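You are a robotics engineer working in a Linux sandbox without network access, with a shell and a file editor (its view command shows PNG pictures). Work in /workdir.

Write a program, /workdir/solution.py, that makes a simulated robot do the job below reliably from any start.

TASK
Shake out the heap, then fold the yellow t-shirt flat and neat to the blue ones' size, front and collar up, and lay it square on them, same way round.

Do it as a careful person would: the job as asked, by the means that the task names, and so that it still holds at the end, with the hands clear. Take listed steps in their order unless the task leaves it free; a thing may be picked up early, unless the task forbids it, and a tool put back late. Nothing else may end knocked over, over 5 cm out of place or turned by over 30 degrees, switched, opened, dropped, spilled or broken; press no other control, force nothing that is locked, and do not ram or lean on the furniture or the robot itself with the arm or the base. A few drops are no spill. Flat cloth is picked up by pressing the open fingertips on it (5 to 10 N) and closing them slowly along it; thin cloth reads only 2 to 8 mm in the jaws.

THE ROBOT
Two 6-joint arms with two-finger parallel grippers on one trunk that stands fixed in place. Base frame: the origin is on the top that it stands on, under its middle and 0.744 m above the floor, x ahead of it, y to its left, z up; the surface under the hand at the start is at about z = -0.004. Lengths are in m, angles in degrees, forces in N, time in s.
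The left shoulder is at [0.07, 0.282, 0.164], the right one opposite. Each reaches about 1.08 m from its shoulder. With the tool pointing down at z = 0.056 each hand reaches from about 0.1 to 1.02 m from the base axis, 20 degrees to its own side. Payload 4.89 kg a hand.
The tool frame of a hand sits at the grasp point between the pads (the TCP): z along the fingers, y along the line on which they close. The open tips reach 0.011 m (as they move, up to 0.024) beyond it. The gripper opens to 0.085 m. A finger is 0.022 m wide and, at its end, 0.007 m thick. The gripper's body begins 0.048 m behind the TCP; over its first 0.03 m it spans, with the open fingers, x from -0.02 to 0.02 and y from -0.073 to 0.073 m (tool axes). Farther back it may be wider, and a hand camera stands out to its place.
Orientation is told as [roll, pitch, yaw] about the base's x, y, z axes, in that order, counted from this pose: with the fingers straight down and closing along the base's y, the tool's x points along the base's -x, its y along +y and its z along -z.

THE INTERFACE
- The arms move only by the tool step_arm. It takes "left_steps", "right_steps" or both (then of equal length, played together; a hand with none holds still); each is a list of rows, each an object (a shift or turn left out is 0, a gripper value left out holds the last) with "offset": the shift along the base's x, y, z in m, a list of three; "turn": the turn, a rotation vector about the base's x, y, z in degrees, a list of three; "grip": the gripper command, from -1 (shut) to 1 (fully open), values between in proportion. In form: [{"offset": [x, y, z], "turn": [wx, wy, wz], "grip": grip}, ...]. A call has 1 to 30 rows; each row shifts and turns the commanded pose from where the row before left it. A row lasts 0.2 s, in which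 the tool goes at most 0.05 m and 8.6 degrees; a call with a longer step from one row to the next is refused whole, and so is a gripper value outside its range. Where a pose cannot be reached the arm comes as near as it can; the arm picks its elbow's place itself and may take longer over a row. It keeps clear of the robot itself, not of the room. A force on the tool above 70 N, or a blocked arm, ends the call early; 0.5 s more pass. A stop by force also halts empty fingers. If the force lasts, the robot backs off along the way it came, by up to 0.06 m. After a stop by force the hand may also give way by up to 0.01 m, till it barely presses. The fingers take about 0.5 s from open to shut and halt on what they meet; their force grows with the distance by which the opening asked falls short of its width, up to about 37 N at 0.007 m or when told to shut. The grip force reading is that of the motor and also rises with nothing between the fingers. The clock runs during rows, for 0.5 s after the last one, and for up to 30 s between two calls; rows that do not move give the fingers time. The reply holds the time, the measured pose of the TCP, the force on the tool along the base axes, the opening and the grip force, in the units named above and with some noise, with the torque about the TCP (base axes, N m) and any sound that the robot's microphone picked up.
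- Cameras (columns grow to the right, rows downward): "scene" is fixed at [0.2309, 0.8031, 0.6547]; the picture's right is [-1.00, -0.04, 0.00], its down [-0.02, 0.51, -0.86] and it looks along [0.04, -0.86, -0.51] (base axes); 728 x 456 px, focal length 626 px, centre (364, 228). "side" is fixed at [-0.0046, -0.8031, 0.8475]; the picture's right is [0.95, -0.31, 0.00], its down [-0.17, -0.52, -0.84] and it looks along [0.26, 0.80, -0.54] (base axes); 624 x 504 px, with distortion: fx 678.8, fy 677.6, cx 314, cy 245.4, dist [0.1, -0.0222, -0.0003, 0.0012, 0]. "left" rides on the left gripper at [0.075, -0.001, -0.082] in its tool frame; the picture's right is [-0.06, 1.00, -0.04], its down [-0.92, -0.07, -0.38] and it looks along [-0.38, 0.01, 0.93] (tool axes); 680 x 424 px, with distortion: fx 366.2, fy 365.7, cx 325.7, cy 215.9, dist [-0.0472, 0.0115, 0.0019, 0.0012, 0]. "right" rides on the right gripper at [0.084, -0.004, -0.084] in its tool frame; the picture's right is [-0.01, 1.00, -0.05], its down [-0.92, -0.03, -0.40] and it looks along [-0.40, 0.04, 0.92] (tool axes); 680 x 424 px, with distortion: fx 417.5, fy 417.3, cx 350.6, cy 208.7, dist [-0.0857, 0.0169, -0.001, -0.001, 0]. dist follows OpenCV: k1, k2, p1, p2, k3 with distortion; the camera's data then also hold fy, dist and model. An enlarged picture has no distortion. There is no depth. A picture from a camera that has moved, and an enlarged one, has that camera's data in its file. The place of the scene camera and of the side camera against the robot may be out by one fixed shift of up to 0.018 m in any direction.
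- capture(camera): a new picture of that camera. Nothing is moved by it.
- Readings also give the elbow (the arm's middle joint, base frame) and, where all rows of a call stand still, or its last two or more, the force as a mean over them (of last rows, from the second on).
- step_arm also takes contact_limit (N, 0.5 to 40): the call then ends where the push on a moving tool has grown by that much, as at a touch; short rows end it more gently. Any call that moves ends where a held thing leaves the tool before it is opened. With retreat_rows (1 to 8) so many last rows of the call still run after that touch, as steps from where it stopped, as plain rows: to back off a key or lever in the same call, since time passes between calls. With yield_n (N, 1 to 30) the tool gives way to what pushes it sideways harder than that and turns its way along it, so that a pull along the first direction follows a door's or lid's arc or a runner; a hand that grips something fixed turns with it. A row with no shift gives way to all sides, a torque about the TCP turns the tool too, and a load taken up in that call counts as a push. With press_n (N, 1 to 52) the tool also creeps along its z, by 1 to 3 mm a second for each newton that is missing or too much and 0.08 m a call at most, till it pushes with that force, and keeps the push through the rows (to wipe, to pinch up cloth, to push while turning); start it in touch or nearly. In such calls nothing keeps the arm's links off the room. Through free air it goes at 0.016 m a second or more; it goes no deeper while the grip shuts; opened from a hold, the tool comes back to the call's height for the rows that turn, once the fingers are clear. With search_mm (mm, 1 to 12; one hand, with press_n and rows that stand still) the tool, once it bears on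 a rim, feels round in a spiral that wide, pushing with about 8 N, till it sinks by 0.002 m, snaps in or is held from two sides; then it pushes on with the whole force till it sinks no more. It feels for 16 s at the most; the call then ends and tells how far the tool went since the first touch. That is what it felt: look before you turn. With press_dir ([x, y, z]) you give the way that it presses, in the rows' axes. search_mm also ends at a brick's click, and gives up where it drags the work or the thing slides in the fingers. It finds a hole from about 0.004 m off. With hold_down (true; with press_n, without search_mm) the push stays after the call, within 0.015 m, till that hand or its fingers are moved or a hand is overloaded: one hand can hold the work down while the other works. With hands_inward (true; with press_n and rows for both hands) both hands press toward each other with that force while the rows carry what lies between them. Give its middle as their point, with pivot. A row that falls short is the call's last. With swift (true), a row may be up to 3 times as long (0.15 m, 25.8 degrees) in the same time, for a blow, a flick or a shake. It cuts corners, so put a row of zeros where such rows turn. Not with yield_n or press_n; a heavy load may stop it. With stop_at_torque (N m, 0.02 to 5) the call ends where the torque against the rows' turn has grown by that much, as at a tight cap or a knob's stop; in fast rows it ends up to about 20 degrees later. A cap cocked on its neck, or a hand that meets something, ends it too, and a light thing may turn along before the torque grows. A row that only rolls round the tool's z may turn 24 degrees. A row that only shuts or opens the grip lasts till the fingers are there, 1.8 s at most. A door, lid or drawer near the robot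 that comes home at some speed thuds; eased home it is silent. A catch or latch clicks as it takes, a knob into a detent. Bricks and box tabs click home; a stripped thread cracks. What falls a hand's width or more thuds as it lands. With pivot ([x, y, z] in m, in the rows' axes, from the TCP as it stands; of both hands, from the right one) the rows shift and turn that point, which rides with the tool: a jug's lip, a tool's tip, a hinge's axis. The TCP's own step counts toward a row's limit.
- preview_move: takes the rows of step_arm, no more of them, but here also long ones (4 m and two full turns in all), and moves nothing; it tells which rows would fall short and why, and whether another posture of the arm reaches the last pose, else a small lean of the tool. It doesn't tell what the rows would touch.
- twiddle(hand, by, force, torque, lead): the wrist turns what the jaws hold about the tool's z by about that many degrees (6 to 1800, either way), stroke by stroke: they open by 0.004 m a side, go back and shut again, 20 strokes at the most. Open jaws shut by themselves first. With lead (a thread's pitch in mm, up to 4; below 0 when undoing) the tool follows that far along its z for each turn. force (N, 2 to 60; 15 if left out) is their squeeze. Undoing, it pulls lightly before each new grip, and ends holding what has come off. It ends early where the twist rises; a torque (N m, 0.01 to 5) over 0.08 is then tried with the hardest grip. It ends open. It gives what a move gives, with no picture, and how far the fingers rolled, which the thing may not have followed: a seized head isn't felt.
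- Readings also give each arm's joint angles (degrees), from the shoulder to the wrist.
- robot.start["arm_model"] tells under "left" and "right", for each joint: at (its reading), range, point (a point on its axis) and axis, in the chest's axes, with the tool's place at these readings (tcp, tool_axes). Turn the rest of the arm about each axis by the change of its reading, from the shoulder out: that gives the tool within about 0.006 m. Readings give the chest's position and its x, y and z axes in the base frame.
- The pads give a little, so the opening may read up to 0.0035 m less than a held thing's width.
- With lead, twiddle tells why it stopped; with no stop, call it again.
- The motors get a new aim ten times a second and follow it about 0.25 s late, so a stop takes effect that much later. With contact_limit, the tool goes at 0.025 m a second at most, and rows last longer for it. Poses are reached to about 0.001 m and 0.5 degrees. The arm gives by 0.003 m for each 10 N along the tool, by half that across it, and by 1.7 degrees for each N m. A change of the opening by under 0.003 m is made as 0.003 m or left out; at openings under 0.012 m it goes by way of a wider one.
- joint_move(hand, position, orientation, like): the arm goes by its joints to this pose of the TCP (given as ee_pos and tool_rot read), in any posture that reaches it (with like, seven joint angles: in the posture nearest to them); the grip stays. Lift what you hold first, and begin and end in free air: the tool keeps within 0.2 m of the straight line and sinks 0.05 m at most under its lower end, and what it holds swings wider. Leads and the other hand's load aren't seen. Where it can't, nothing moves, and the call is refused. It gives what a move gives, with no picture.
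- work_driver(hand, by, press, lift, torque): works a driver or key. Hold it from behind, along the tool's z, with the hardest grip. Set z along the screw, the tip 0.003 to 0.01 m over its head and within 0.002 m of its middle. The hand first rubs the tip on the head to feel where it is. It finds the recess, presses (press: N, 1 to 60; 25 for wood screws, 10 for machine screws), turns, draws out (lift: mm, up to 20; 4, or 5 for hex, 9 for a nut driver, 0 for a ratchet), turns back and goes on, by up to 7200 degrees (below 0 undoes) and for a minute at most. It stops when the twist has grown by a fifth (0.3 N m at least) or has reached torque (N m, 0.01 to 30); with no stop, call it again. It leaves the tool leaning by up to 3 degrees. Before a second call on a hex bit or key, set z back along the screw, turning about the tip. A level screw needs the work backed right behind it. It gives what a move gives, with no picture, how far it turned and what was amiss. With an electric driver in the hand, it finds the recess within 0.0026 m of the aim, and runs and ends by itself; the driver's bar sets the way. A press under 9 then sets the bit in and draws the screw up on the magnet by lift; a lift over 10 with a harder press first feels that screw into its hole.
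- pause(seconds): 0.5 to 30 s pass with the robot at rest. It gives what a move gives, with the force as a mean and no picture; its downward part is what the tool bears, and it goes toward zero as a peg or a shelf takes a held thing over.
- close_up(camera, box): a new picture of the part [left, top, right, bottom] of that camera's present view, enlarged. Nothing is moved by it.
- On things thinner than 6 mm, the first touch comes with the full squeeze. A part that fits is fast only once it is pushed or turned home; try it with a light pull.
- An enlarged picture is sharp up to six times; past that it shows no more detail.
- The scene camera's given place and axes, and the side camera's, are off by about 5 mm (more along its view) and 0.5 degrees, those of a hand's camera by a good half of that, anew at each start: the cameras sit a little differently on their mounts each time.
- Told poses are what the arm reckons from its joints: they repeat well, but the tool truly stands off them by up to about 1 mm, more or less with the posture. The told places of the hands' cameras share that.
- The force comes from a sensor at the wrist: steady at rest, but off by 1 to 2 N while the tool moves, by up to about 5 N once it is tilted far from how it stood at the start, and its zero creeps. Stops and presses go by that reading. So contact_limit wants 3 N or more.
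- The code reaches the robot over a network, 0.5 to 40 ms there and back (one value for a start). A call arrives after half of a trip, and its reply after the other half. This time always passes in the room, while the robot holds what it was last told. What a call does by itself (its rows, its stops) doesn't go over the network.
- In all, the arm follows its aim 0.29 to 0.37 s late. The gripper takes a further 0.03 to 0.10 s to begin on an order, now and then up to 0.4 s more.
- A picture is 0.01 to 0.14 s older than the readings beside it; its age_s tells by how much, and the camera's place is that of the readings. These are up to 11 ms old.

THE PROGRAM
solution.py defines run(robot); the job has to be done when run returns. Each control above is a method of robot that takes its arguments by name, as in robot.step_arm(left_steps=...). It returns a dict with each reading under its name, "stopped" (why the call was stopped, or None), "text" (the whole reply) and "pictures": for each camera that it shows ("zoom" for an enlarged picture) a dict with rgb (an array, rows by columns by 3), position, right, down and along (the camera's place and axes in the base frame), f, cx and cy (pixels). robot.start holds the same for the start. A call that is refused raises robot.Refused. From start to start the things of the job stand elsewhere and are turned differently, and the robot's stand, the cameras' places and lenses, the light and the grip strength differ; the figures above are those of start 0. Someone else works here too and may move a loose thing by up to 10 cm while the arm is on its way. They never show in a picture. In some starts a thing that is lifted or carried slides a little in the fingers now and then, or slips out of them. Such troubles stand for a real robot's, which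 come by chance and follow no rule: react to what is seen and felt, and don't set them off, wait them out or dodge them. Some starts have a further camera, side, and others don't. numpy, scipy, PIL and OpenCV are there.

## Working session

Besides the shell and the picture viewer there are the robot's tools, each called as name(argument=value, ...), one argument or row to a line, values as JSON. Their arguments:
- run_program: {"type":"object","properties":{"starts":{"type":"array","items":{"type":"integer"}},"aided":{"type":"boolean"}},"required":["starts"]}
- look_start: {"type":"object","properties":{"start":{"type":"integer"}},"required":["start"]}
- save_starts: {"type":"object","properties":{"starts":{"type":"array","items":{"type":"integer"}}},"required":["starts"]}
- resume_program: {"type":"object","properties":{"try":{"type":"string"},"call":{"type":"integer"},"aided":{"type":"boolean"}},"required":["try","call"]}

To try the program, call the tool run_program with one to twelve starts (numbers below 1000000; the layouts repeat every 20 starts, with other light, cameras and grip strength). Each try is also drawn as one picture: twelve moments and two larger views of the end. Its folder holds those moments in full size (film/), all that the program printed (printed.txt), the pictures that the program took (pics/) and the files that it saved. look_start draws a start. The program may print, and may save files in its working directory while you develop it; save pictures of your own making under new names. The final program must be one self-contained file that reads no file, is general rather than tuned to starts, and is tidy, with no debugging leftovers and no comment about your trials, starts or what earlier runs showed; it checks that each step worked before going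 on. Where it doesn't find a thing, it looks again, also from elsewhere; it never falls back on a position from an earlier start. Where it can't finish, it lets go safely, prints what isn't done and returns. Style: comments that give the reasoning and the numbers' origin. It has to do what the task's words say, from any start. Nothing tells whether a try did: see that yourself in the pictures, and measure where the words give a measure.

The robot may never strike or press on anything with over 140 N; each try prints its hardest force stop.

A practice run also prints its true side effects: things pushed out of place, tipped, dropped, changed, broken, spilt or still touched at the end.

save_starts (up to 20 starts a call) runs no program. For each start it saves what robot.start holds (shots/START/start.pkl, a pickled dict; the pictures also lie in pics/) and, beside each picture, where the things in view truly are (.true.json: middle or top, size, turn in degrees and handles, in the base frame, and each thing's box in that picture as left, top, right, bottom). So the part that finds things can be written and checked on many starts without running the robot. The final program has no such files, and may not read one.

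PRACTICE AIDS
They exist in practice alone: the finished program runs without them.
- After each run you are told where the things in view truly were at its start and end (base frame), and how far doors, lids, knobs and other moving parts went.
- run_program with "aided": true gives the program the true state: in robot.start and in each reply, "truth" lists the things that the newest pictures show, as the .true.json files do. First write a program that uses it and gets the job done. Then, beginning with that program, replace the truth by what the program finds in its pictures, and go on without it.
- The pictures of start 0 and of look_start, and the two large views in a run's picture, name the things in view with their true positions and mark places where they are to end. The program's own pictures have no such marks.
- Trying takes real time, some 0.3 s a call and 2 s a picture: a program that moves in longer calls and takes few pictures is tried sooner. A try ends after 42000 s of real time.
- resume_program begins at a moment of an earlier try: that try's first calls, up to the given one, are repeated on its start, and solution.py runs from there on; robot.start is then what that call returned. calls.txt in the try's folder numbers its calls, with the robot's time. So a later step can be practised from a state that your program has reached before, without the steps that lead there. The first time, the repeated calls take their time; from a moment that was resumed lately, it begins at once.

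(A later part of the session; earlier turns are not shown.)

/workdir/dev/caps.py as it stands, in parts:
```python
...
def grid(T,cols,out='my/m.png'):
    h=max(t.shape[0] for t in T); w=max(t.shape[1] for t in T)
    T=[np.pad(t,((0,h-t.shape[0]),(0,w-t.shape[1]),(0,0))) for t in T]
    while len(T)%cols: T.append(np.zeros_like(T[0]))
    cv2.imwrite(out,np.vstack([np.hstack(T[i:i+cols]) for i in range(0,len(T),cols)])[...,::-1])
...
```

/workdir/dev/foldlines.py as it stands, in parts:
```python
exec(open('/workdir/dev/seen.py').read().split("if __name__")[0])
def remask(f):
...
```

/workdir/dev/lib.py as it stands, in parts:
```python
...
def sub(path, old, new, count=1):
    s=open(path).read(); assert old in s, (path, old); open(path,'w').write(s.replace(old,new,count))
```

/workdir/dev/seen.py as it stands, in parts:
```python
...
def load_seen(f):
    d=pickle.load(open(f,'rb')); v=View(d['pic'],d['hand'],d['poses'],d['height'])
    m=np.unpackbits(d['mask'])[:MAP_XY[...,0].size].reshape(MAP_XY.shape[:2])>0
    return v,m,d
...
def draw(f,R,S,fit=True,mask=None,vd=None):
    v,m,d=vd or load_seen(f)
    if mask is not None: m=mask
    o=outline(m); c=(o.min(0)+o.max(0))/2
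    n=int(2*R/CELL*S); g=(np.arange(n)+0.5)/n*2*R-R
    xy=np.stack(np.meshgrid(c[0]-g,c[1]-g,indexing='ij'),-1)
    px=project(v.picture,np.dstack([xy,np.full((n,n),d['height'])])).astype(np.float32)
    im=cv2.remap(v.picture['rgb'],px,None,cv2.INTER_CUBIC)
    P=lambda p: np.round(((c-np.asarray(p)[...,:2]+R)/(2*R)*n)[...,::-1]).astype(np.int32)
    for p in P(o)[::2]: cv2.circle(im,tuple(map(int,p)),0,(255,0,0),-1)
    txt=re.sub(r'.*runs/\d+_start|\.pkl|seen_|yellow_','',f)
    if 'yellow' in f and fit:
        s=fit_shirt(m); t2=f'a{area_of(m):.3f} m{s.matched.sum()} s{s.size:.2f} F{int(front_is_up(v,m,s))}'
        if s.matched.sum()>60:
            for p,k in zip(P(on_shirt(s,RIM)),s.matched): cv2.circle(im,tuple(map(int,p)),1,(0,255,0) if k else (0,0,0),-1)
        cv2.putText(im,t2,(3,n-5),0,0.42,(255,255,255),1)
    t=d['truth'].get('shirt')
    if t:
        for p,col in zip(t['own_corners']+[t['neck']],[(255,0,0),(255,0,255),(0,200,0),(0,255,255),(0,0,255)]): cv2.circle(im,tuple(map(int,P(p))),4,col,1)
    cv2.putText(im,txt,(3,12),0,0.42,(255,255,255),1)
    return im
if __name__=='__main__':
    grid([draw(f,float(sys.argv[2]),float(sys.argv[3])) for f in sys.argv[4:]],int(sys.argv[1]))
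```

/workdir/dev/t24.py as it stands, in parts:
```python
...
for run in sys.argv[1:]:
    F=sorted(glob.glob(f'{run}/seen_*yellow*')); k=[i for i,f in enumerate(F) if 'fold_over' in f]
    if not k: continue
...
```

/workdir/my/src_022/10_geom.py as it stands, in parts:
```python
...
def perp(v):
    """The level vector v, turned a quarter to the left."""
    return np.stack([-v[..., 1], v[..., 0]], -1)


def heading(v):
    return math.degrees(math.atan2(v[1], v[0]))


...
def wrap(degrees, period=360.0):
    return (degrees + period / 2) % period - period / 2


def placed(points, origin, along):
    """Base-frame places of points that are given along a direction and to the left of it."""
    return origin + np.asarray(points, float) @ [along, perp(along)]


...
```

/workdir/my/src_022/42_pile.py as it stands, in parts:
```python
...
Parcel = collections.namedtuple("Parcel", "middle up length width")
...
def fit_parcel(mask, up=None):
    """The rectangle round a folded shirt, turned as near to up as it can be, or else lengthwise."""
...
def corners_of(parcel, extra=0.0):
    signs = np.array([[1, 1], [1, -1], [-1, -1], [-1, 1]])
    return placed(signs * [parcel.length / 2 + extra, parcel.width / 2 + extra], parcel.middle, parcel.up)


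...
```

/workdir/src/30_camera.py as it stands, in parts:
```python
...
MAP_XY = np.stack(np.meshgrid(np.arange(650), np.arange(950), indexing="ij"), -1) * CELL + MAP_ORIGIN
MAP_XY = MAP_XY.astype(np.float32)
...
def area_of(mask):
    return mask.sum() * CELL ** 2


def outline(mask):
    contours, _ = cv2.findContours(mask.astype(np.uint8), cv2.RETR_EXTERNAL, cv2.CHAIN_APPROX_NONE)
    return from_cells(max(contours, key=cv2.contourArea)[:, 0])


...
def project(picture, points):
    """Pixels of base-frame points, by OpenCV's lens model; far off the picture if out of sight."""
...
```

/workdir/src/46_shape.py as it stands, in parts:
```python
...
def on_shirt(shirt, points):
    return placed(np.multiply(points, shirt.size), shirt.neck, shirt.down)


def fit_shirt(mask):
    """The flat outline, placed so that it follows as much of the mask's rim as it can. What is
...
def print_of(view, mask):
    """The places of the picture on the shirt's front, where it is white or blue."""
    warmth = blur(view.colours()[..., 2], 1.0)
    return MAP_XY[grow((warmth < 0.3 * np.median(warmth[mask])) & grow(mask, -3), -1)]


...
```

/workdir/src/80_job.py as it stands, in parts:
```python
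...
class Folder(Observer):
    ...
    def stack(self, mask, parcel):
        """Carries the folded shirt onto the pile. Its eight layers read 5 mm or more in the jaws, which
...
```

run_program(
  starts=[80,81,82,83,84,87,88,89,92,94,96,99],
  aided=true,
)

```text
start 80: the program ran to its end; ended at 361 s after 175 calls; force stops 0; side effects: none; picture: runs/023_start80/film.png
truly, at the start (base frame, m): yellow t-shirt middle [0.184, 0.101, 0.026], its own corners (two of the hem, then the upper outer ends) [[0.154, 0.086, 0.004], [0.18, 0.083, -0.003], [0.253, 0.024, -0.003], [0.144, 0.197, -0.003]], the middle of its top edge [0.225, 0.124, -0.002], 22% lying open; folded blue t-shirt middle [0.311, -0.333, 0.026]; folded blue t-shirt middle [0.306, -0.326, 0.006]
truly, at the end (base frame, m): yellow t-shirt middle [0.29, -0.339, 0.049], its own corners (two of the hem, then the upper outer ends) [[0.396, -0.316, 0.047], [0.356, -0.398, 0.042], [0.337, -0.386, 0.047], [0.279, -0.368, 0.06]], the middle of its top edge [0.4, -0.359, 0.038], 26% lying open; folded blue t-shirt middle [0.31, -0.333, 0.025]; folded blue t-shirt middle [0.306, -0.326, 0.005]
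Trying again: the folded shirt measures 0.294 by 0.186 m, not 0.217 by 0.174 m

start 81: the program ran to its end; ended at 424 s after 211 calls; force stops 0; side effects: none; picture: runs/023_start81/film.png
truly, at the start (base frame, m): yellow t-shirt middle [0.038, 0.154, 0.025], its own corners (two of the hem, then the upper outer ends) [[0.013, 0.132, 0.003], [0.039, 0.135, -0.004], [0.125, 0.096, -0.005], [-0.024, 0.237, -0.004]], the middle of its top edge [0.073, 0.186, -0.004], 22% lying open; folded blue t-shirt middle [0.368, -0.078, 0.024]; folded blue t-shirt middle [0.366, -0.07, 0.004]
truly, at the end (base frame, m): yellow t-shirt middle [0.291, 0.184, 0.001], its own corners (two of the hem, then the upper outer ends) [[0.527, 0.315, 0.01], [0.487, 0.015, 0.002], [0.167, -0.009, -0.005], [0.17, 0.323, 0.012]], the middle of its top edge [0.09, 0.204, 0.002], 89% lying open; folded blue t-shirt middle [0.354, -0.067, 0.023]; folded blue t-shirt middle [0.364, -0.068, 0.004]
Trying again: the hands can't reach the shirt where it lies
Trying again: the folded shirt measures 0.209 by 0.212 m, not 0.207 by 0.173 m

start 82: the program ran to its end; ended at 395 s after 185 calls; force stops 0; side effects: none; picture: runs/023_start82/film.png
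truly, at the start (base frame, m): yellow t-shirt middle [0.254, -0.08, 0.028], its own corners (two of the hem, then the upper outer ends) [[0.224, -0.097, 0.006], [0.251, -0.099, -0.001], [0.326, -0.156, -0.001], [0.21, 0.014, -0.001]], the middle of its top edge [0.294, -0.056, 0.0], 21% lying open; folded blue t-shirt middle [0.467, -0.372, 0.028]; folded blue t-shirt middle [0.465, -0.364, 0.008]
truly, at the end (base frame, m): yellow t-shirt middle [0.456, -0.362, 0.051], its own corners (two of the hem, then the upper outer ends) [[0.559, -0.383, 0.044], [0.503, -0.462, 0.047], [0.462, -0.391, 0.042], [0.45, -0.378, 0.063]], the middle of its top edge [0.542, -0.427, 0.04], 27% lying open; folded blue t-shirt middle [0.467, -0.372, 0.027]; folded blue t-shirt middle [0.465, -0.364, 0.007]
Trying again: the folded shirt measures 0.221 by 0.202 m, not 0.210 by 0.175 m

start 83: the program ran to its end; ended at 421 s after 197 calls; force stops 0; side effects: none; picture: runs/023_start83/film.png
truly, at the start (base frame, m): yellow t-shirt middle [0.151, -0.04, 0.024], its own corners (two of the hem, then the upper outer ends) [[0.118, -0.049, 0.002], [0.143, -0.058, -0.005], [0.201, -0.131, -0.005], [0.133, 0.062, -0.004]], the middle of its top edge [0.196, -0.027, -0.004], 21% lying open; folded blue t-shirt middle [0.411, -0.348, 0.024]; folded blue t-shirt middle [0.404, -0.343, 0.004]
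truly, at the end (base frame, m): yellow t-shirt middle [0.37, -0.001, 0.015], its own corners (two of the hem, then the upper outer ends) [[0.354, 0.139, -0.001], [0.351, -0.017, -0.005], [0.41, -0.001, 0.009], [0.292, 0.158, 0.003]], the middle of its top edge [0.477, 0.007, -0.004], 32% lying open
Trying again: the folded shirt measures 0.225 by 0.209 m, not 0.213 by 0.177 m
Trying again: the folded shirt measures 0.217 by 0.211 m, not 0.213 by 0.177 m

start 84: the program ran to its end; ended at 423 s after 199 calls; force stops 0; side effects: none; picture: runs/023_start84/film.png
truly, at the start (base frame, m): yellow t-shirt middle [0.178, -0.03, 0.023], its own corners (two of the hem, then the upper outer ends) [[0.146, -0.041, 0.001], [0.172, -0.048, -0.006], [0.236, -0.117, -0.007], [0.152, 0.07, -0.006]], the middle of its top edge [0.222, -0.013, -0.006], 21% lying open; folded blue t-shirt middle [0.289, -0.276, 0.022]; folded blue t-shirt middle [0.282, -0.272, 0.002]
truly, at the end (base frame, m): yellow t-shirt middle [0.271, 0.104, -0.002], its own corners (two of the hem, then the upper outer ends) [[0.437, -0.084, -0.006], [0.184, -0.131, -0.001], [0.099, 0.214, -0.004], [0.376, 0.216, -0.007]], the middle of its top edge [0.242, 0.295, -0.005], 82% lying open; folded blue t-shirt middle [0.289, -0.276, 0.022]; folded blue t-shirt middle [0.282, -0.272, 0.002]
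Trying again: the fingers don't catch the cloth

start 87: the program ran to its end; ended at 216 s after 92 calls; force stops 0; side effects: none; picture: runs/023_start87/film.png
truly, at the start (base frame, m): yellow t-shirt middle [0.163, -0.066, 0.026], its own corners (two of the hem, then the upper outer ends) [[0.131, -0.074, 0.004], [0.156, -0.083, -0.003], [0.213, -0.157, -0.004], [0.147, 0.036, -0.003]], the middle of its top edge [0.209, -0.053, -0.003], 21% lying open; folded blue t-shirt middle [0.372, -0.418, 0.025]; folded blue t-shirt middle [0.366, -0.411, 0.005]
truly, at the end (base frame, m): yellow t-shirt middle [0.359, -0.411, 0.051], its own corners (two of the hem, then the upper outer ends) [[0.433, -0.368, 0.043], [0.44, -0.47, 0.042], [0.388, -0.373, 0.049], [0.359, -0.408, 0.071]], the middle of its top edge [0.483, -0.422, 0.038], 27% lying open; folded blue t-shirt middle [0.371, -0.418, 0.024]; folded blue t-shirt middle [0.366, -0.411, 0.005]

start 88: the program ran to its end; ended at 430 s after 196 calls; force stops 0; side effects: none; picture: runs/023_start88/film.png
truly, at the start (base frame, m): yellow t-shirt middle [0.153, -0.19, 0.023], its own corners (two of the hem, then the upper outer ends) [[0.136, -0.219, 0.0], [0.16, -0.208, -0.007], [0.254, -0.219, -0.007], [0.069, -0.131, -0.006]], the middle of its top edge [0.176, -0.149, -0.006], 22% lying open; folded blue t-shirt middle [0.439, -0.317, 0.022]; folded blue t-shirt middle [0.431, -0.319, 0.002]
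truly, at the end (base frame, m): yellow t-shirt middle [0.326, -0.001, -0.004], its own corners (two of the hem, then the upper outer ends) [[0.128, 0.182, -0.002], [0.426, 0.25, 0.003], [0.505, -0.075, -0.007], [0.202, -0.12, -0.007]], the middle of its top edge [0.367, -0.195, -0.006], 93% lying open
Trying again: the folded shirt measures 0.423 by 0.196 m, not 0.425 by 0.175 m
Trying again: stopped in row 4 (left hand): the held thing left the tool; the commanded pose is now the measured one

start 89: the program ran to its end; ended at 357 s after 164 calls; force stops 0; side effects: none; picture: runs/023_start89/film.png
truly, at the start (base frame, m): yellow t-shirt middle [0.232, 0.018, 0.025], its own corners (two of the hem, then the upper outer ends) [[0.198, 0.013, 0.002], [0.223, 0.002, -0.004], [0.274, -0.077, -0.005], [0.222, 0.122, -0.004]], the middle of its top edge [0.278, 0.028, -0.004], 21% lying open
truly, at the end (base frame, m): yellow t-shirt middle [0.393, -0.254, 0.047], its own corners (two of the hem, then the upper outer ends) [[0.48, -0.188, 0.043], [0.494, -0.275, 0.042], [0.411, -0.201, 0.042], [0.419, -0.3, 0.048]], the middle of its top edge [0.502, -0.23, 0.04], 27% lying open; folded blue t-shirt middle [0.405, -0.256, 0.023]; folded blue t-shirt middle [0.398, -0.252, 0.004]
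Trying again: the folded shirt measures 0.276 by 0.182 m, not 0.219 by 0.173 m

start 92: the program ran to its end; ended at 210 s after 97 calls; force stops 0; side effects: none; picture: runs/023_start92/film.png
truly, at the start (base frame, m): yellow t-shirt middle [0.223, -0.007, 0.026], its own corners (two of the hem, then the upper outer ends) [[0.191, -0.019, 0.004], [0.217, -0.026, -0.003], [0.283, -0.092, -0.003], [0.194, 0.092, -0.002]], the middle of its top edge [0.266, 0.011, -0.002], 21% lying open; folded blue t-shirt middle [0.441, -0.254, 0.026]; folded blue t-shirt middle [0.437, -0.246, 0.006]
truly, at the end (base frame, m): yellow t-shirt middle [0.421, -0.238, 0.051], its own corners (two of the hem, then the upper outer ends) [[0.521, -0.251, 0.057], [0.503, -0.296, 0.044], [0.423, -0.222, 0.048], [0.421, -0.248, 0.058]], the middle of its top edge [0.535, -0.256, 0.052], 24% lying open; folded blue t-shirt middle [0.441, -0.254, 0.025]; folded blue t-shirt middle [0.437, -0.246, 0.006]

start 94: the program ran to its end; ended at 216 s after 103 calls; force stops 0; side effects: none; picture: runs/023_start94/film.png
truly, at the start (base frame, m): yellow t-shirt middle [0.197, 0.119, 0.024], its own corners (two of the hem, then the upper outer ends) [[0.165, 0.107, 0.002], [0.191, 0.101, -0.005], [0.256, 0.034, -0.006], [0.168, 0.219, -0.005]], the middle of its top edge [0.24, 0.137, -0.005], 22% lying open; folded blue t-shirt middle [0.326, -0.213, 0.023]; folded blue t-shirt middle [0.332, -0.207, 0.003]
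truly, at the end (base frame, m): yellow t-shirt middle [0.327, -0.203, 0.047], its own corners (two of the hem, then the upper outer ends) [[0.378, -0.295, 0.04], [0.302, -0.305, 0.044], [0.333, -0.218, 0.039], [0.338, -0.196, 0.061]], the middle of its top edge [0.32, -0.319, 0.035], 26% lying open; folded blue t-shirt middle [0.326, -0.213, 0.022]; folded blue t-shirt middle [0.332, -0.207, 0.003]

start 96: the program ran to its end; ended at 180 s after 90 calls; force stops 0; side effects: none; picture: runs/023_start96/film.png
truly, at the start (base frame, m): yellow t-shirt middle [0.156, 0.129, 0.025], its own corners (two of the hem, then the upper outer ends) [[0.123, 0.134, 0.003], [0.142, 0.116, -0.004], [0.164, 0.025, -0.004], [0.182, 0.229, -0.003]], the middle of its top edge [0.202, 0.122, -0.003], 22% lying open; folded blue t-shirt middle [0.203, -0.209, 0.025]
truly, at the end (base frame, m): yellow t-shirt middle [0.209, -0.193, 0.049], its own corners (two of the hem, then the upper outer ends) [[0.232, -0.283, 0.048], [0.169, -0.283, 0.048], [0.252, -0.215, 0.043], [0.192, -0.242, 0.049]], the middle of its top edge [0.197, -0.31, 0.037], 25% lying open; folded blue t-shirt middle [0.203, -0.209, 0.024]; folded blue t-shirt middle [0.21, -0.204, 0.005]

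start 99: the program ran to its end; ended at 240 s after 112 calls; force stops 0; side effects: none; picture: runs/023_start99/film.png
truly, at the start (base frame, m): yellow t-shirt middle [0.203, 0.072, 0.021], its own corners (two of the hem, then the upper outer ends) [[0.175, 0.054, -0.001], [0.201, 0.053, -0.008], [0.279, 0.0, -0.008], [0.156, 0.164, -0.008]], the middle of its top edge [0.243, 0.098, -0.008], 21% lying open
truly, at the end (base frame, m): yellow t-shirt middle [0.233, -0.19, 0.046], its own corners (two of the hem, then the upper outer ends) [[0.339, -0.172, 0.038], [0.274, -0.25, 0.048], [0.239, -0.221, 0.045], [0.261, -0.224, 0.055]], the middle of its top edge [0.343, -0.216, 0.032], 24% lying open; folded blue t-shirt middle [0.239, -0.192, 0.02]; folded blue t-shirt middle [0.234, -0.185, 0.0]
```

```bash
cd /workdir && cat > dev/ends.py <<'EOF'
# final views of a batch: top view with pile outline + oblique views
exec(open('/workdir/dev/seen.py').read().split("if __name__")[0])
T=[]
for run in sorted(sys.argv[1:]):
    F=[f for f in sorted(glob.glob(f'{run}/seen_*yellow_stack*')) if pickle.load(open(f,'rb'))['height']>0.03]
    for f in F:
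        v,m,d=load_seen(f); P=Parcel(*d['pile']); n=380; R=0.16; g=(np.arange(n)+0.5)/n*2*R-R
        xy=placed(np.stack(np.meshgrid(-g,-g,indexing='ij'),-1),P.middle,P.up)
        im=cv2.remap(v.picture['rgb'],project(v.picture,np.dstack([xy,np.full((n,n),d['height'])])).astype(np.float32),None,cv2.INTER_CUBIC)
        A=np.array([P.up,perp(P.up)]).T; rel=lambda x:(np.asarray(x)[...,:2]-P.middle)@A
        px=lambda p: np.round((R-rel(p))/(2*R)*n)[...,::-1].astype(np.int32)
        cv2.polylines(im,[px(corners_of(P))],True,(0,0,255))
        for p in px(outline(m))[::2]: cv2.circle(im,tuple(map(int,p)),0,(255,0,0),-1)
        p=fit_parcel(m,P.up); t=d['truth'].get('shirt'); b=d['truth'].get('pile')
        pr=np.median((print_of(v,m)-p.middle-p.length/2*p.up)@A,0)
        print(f[5:27],'mid',rel(p.middle),'turn',round(wrap(heading(p.up)-heading(P.up)),1),'dsize',np.array([p.length-P.length,p.width-P.width]),'corner',np.abs((corners_of(p)-corners_of(P))@A).max().round(3),'fill',round(area_of(m)/p.length/p.width,2),'print',pr,*(['thick',round(t['top_z']-b['top_z'],3),'neck',rel(t['neck']),'hem',rel(t['own_corners'][:2])[:,0],'cen',rel(t['centre'])-rel(b['centre'])] if t and b else []))
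        cv2.putText(im,f[9:27],(3,12),0,0.45,(255,255,255),1); T.append(im)
        O=sorted(glob.glob(f'{run}/cap_*obl.pkl')) if f==F[-1] else []
        if O: 
            o=[cv2.resize(pickle.load(open(x,'rb'))['pic']['rgb'][::-1,::-1][100:,20:-20],(380,190),interpolation=cv2.INTER_AREA) for x in O]; T.append(np.vstack(o))
grid(T,4)
EOF
python3 dev/ends.py runs/023_*; for r in runs/023_*; do echo "$r: $(grep '>>\|!! \(fold\|check\)\|pinch False' $r/log.txt | sed 's/.*\] \(>>\|!!\|==\) //' | cut -c1-4 | tr '\n' ' ')"; done
```

```text
023_start80/seen_171_y mid [-0.005 -0.008] turn 1.5 dsize [0.004 0.006] corner 0.014 fill 0.96 print [-0.123 -0.014] thick 0.039 neck [ 0.097 -0.001] hem [0.083 0.064] cen [-0.018 -0.011]
023_start81/seen_151_y mid [0.019 0.001] turn -2.5 dsize [0.002 0.039] corner 0.025 fill 0.9 print [-0.136 -0.026] thick 0.037 neck [ 0.119 -0.042] hem [0.105 0.11 ] cen [ 0.014 -0.009]
023_start82/seen_097_y mid [ 0.011 -0.014] turn -2.5 dsize [0.011 0.027] corner 0.032 fill 0.94 print [-0.133 -0.005] thick 0.035 neck [ 0.12  -0.013] hem [0.087 0.085] cen [-0.004 -0.007]
023_start82/seen_181_y mid [-0.007 -0.001] turn -2.0 dsize [0.005 0.01 ] corner 0.013 fill 0.94 print [-0.129 -0.006] thick 0.039 neck [ 0.097 -0.005] hem [0.089 0.083] cen [-0.015  0.003]
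023_start83/seen_099_y mid [-0.001 -0.008] turn 3.0 dsize [0.012 0.032] corner 0.029 fill 0.92 print [-0.163 -0.018] thick 0.035 neck [0.103 0.002] hem [0.083 0.087] cen [-0.016 -0.003]
023_start83/seen_172_y mid [ 0.007 -0.009] turn 3.5 dsize [0.004 0.034] corner 0.033 fill 0.91 print [-0.135 -0.016] thick 0.034 neck [ 0.104 -0.001] hem [0.092 0.092] cen [-0.006  0.001]
023_start87/seen_088_y mid [0.003 0.003] turn 3.0 dsize [0.019 0.004] corner 0.017 fill 0.94 print [-0.136 -0.013] thick 0.046 neck [0.115 0.013] hem [0.056 0.081] cen [-0.013  0.005]
023_start89/seen_160_y mid [-0.002  0.002] turn 0.5 dsize [0.006 0.012] corner 0.008 fill 0.97 print [-0.14  -0.017] thick 0.033 neck [0.101 0.002] hem [0.09  0.083] cen [-0.011  0.005]
023_start92/seen_093_y mid [-0.008  0.006] turn 6.0 dsize [ 0.007 -0.002] corner 0.02 fill 0.95 print [-0.151 -0.013] thick 0.044 neck [0.095 0.032] hem [0.08 0.08] cen [-0.025  0.007]
023_start94/seen_099_y mid [ 0.005 -0.003] turn -1.5 dsize [ 0.014 -0.001] corner 0.015 fill 0.98 print [-0.141 -0.022] thick 0.039 neck [ 0.109 -0.012] hem [0.087 0.095] cen [-0.01   0.001]
023_start96/seen_086_y mid [-0.001  0.003] turn 1.0 dsize [ 0.011 -0.001] corner 0.008 fill 0.95 print [-0.151 -0.011] thick 0.037 neck [0.107 0.003] hem [0.077 0.084] cen [-0.017  0.004]
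023_start99/seen_108_y mid [0.005 0.   ] turn -0.5 dsize [ 0.011 -0.006] corner 0.012 fill 0.95 print [-0.128 -0.01 ] thick 0.043 neck [0.109 0.005] hem [0.093 0.052] cen [-0.006  0.   ]
runs/023_start80: free draw draw spre lay_ lay_ lay_ fold fold fold free draw draw spre lay_ fold stac 
runs/023_start81: free draw draw spre lay_ fold fold free draw draw spre lay_ fold stac pinc pinc fold chec free draw pinc draw draw spre lay_ lay_ 
runs/023_start82: free draw draw spre lay_ fold pinc stac fold chec free draw draw spre lay_ lay_ fold stac 
runs/023_start83: free draw draw spre lay_ lay_ fold stac fold chec free draw draw spre lay_ fold stac fold chec free draw pinc draw pinc draw 
runs/023_start84: free draw draw spre lay_ lay_ fold pinc pinc pinc fold free draw draw spre lay_ lay_ lay_ lay_ lay_ lay_ 
runs/023_start87: free draw draw spre lay_ fold stac 
runs/023_start88: free draw draw lay_ lay_ lay_ lay_ fold fold fold free draw draw spre draw spre free draw spre lay_ draw draw spre lay_ 
runs/023_start89: free draw draw spre lay_ fold fold fold free draw draw spre lay_ lay_ fold stac 
runs/023_start92: free draw draw spre lay_ fold pinc stac 
runs/023_start94: free draw draw spre lay_ lay_ fold stac 
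runs/023_start96: free draw draw spre lay_ fold stac 
runs/023_start99: free draw draw spre lay_ lay_ lay_ fold stac 
```

View /workdir/my/m.png

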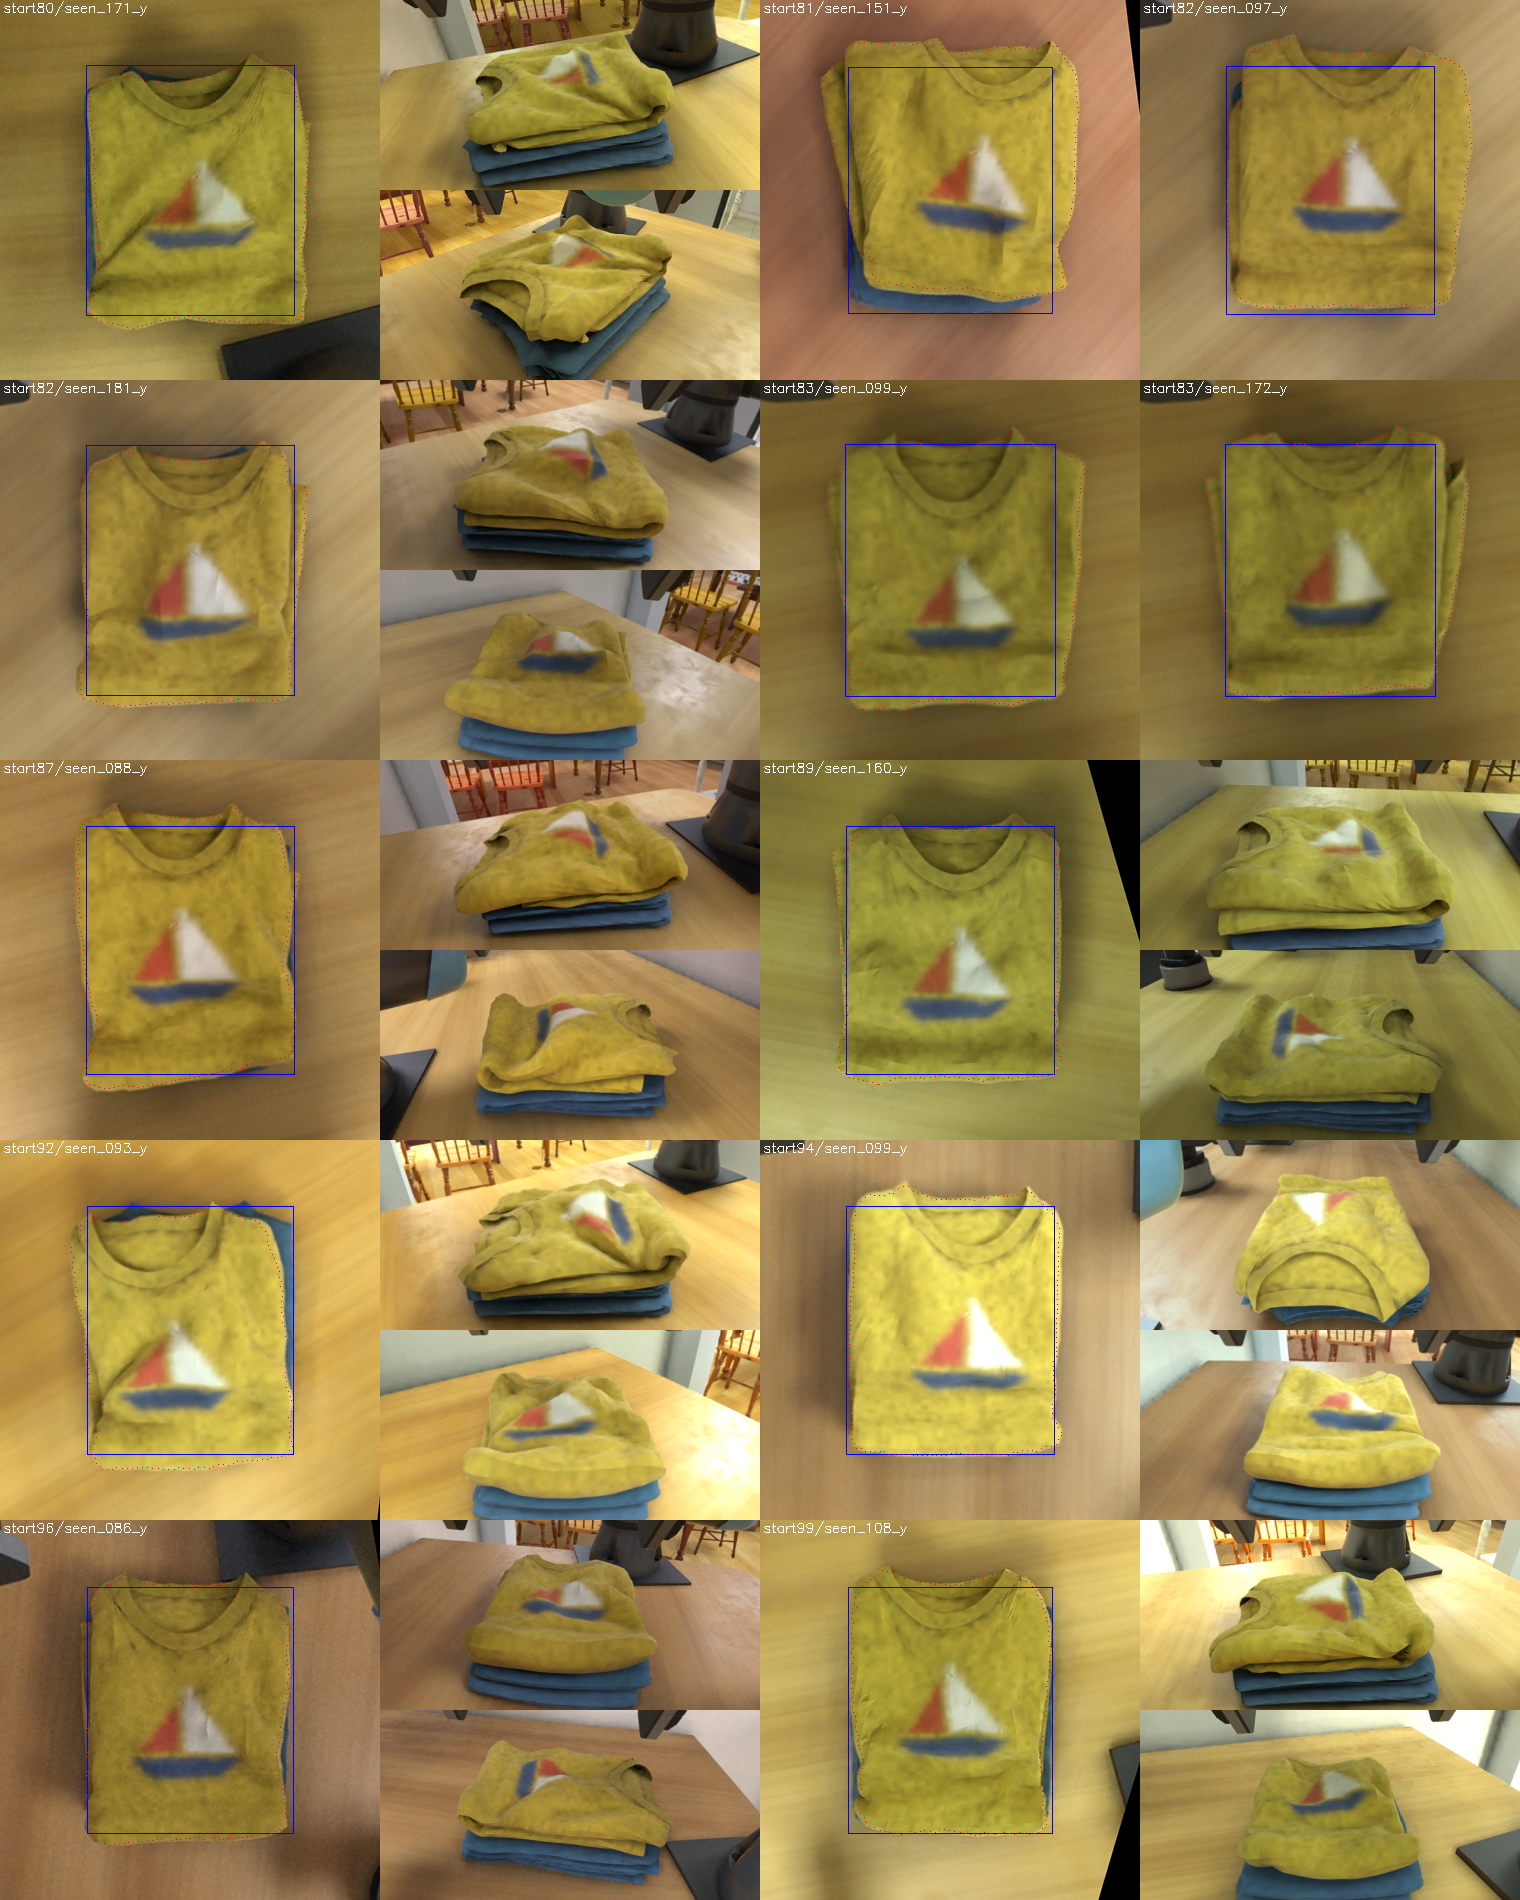

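```bash
cd /workdir && cat > dev/folds.py <<'EOF'
# each fold attempt as a row: flat, side 1, strip, parcel, on pile.  usage: SKIP COUNT runs...
exec(open('/workdir/dev/seen.py').read().split("if __name__")[0])
def tile(f,c,up,R,n=300,P=None):
    d=pickle.load(open(f,'rb')); m=np.unpackbits(d['mask'])[:MAP_XY[...,0].size].reshape(MAP_XY.shape[:2])>0
    g=(np.arange(n)+0.5)/n*2*R-R; xy=placed(np.stack(np.meshgrid(-g,-g,indexing='ij'),-1),c,up)
    im=cv2.remap(d['pic']['rgb'],project(d['pic'],np.dstack([xy,np.full((n,n),d['height'])])).astype(np.float32),None,cv2.INTER_CUBIC)
    px=lambda p: np.round((R-(np.asarray(p)[...,:2]-c)@np.array([up,perp(up)]).T)/(2*R)*n)[...,::-1].astype(np.int32)
    for p in px(outline(m))[::3]: cv2.circle(im,tuple(map(int,p)),0,(255,0,0),-1)
    t=d['truth'].get('shirt'); txt=re.sub(r'.*start|/seen|_yel.*','',f)
    if t:
        for p,col in zip(t['own_corners']+[t['neck']],[(255,0,0),(255,0,255),(0,200,0),(0,255,255),(0,0,255)]): cv2.circle(im,tuple(map(int,px(p))),3,col,1)
        txt+=f" z{1000*(t['top_z']-d['room'][3]-(0.04 if d['height']>0.03 else 0)):.0f} o{t['lies_open']}"
    cv2.putText(im,txt,(3,12),0,0.45,(255,255,255),1); return im
rows=[]
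for run in sorted(sys.argv[3:]):
    F=sorted(glob.glob(f'{run}/seen_*yellow*')); tag=[f.split('yellow_')[1][:-4] for f in F]
    for i in range(1,len(F)):
        if tag[i]=='fold' and tag[i-1]!='fold':
            j=i
            while j<len(F) and tag[j] in('fold','stack'): j+=1
            rows.append(F[i-1:j])
print(len(rows)); T=[]
for row in rows[int(sys.argv[1]):][:int(sys.argv[2])]:
    v,m,d=load_seen(row[0]); s=fit_shirt(m); row=row if len(row)<=6 else row[:4]+row[-2:]
    for f in row:
        d=pickle.load(open(f,'rb')); P=Parcel(*d['pile'])
        T.append(tile(f,P.middle,P.up,0.16) if d['height']>0.03 else tile(f,on_shirt(s,[0.21,0]),-s.down,0.265))
    T+=[T[0]*0]*(6-len(row))
grid(T,6)
EOF
python3 dev/folds.py 0 6 runs/023_*; cp my/m.png my/m1.png;python3 dev/folds.py 6 6 runs/023_*; cp my/m.png my/m2.png; python3 dev/folds.py 12 6 runs/023_*
```

```text
17
17
17
```

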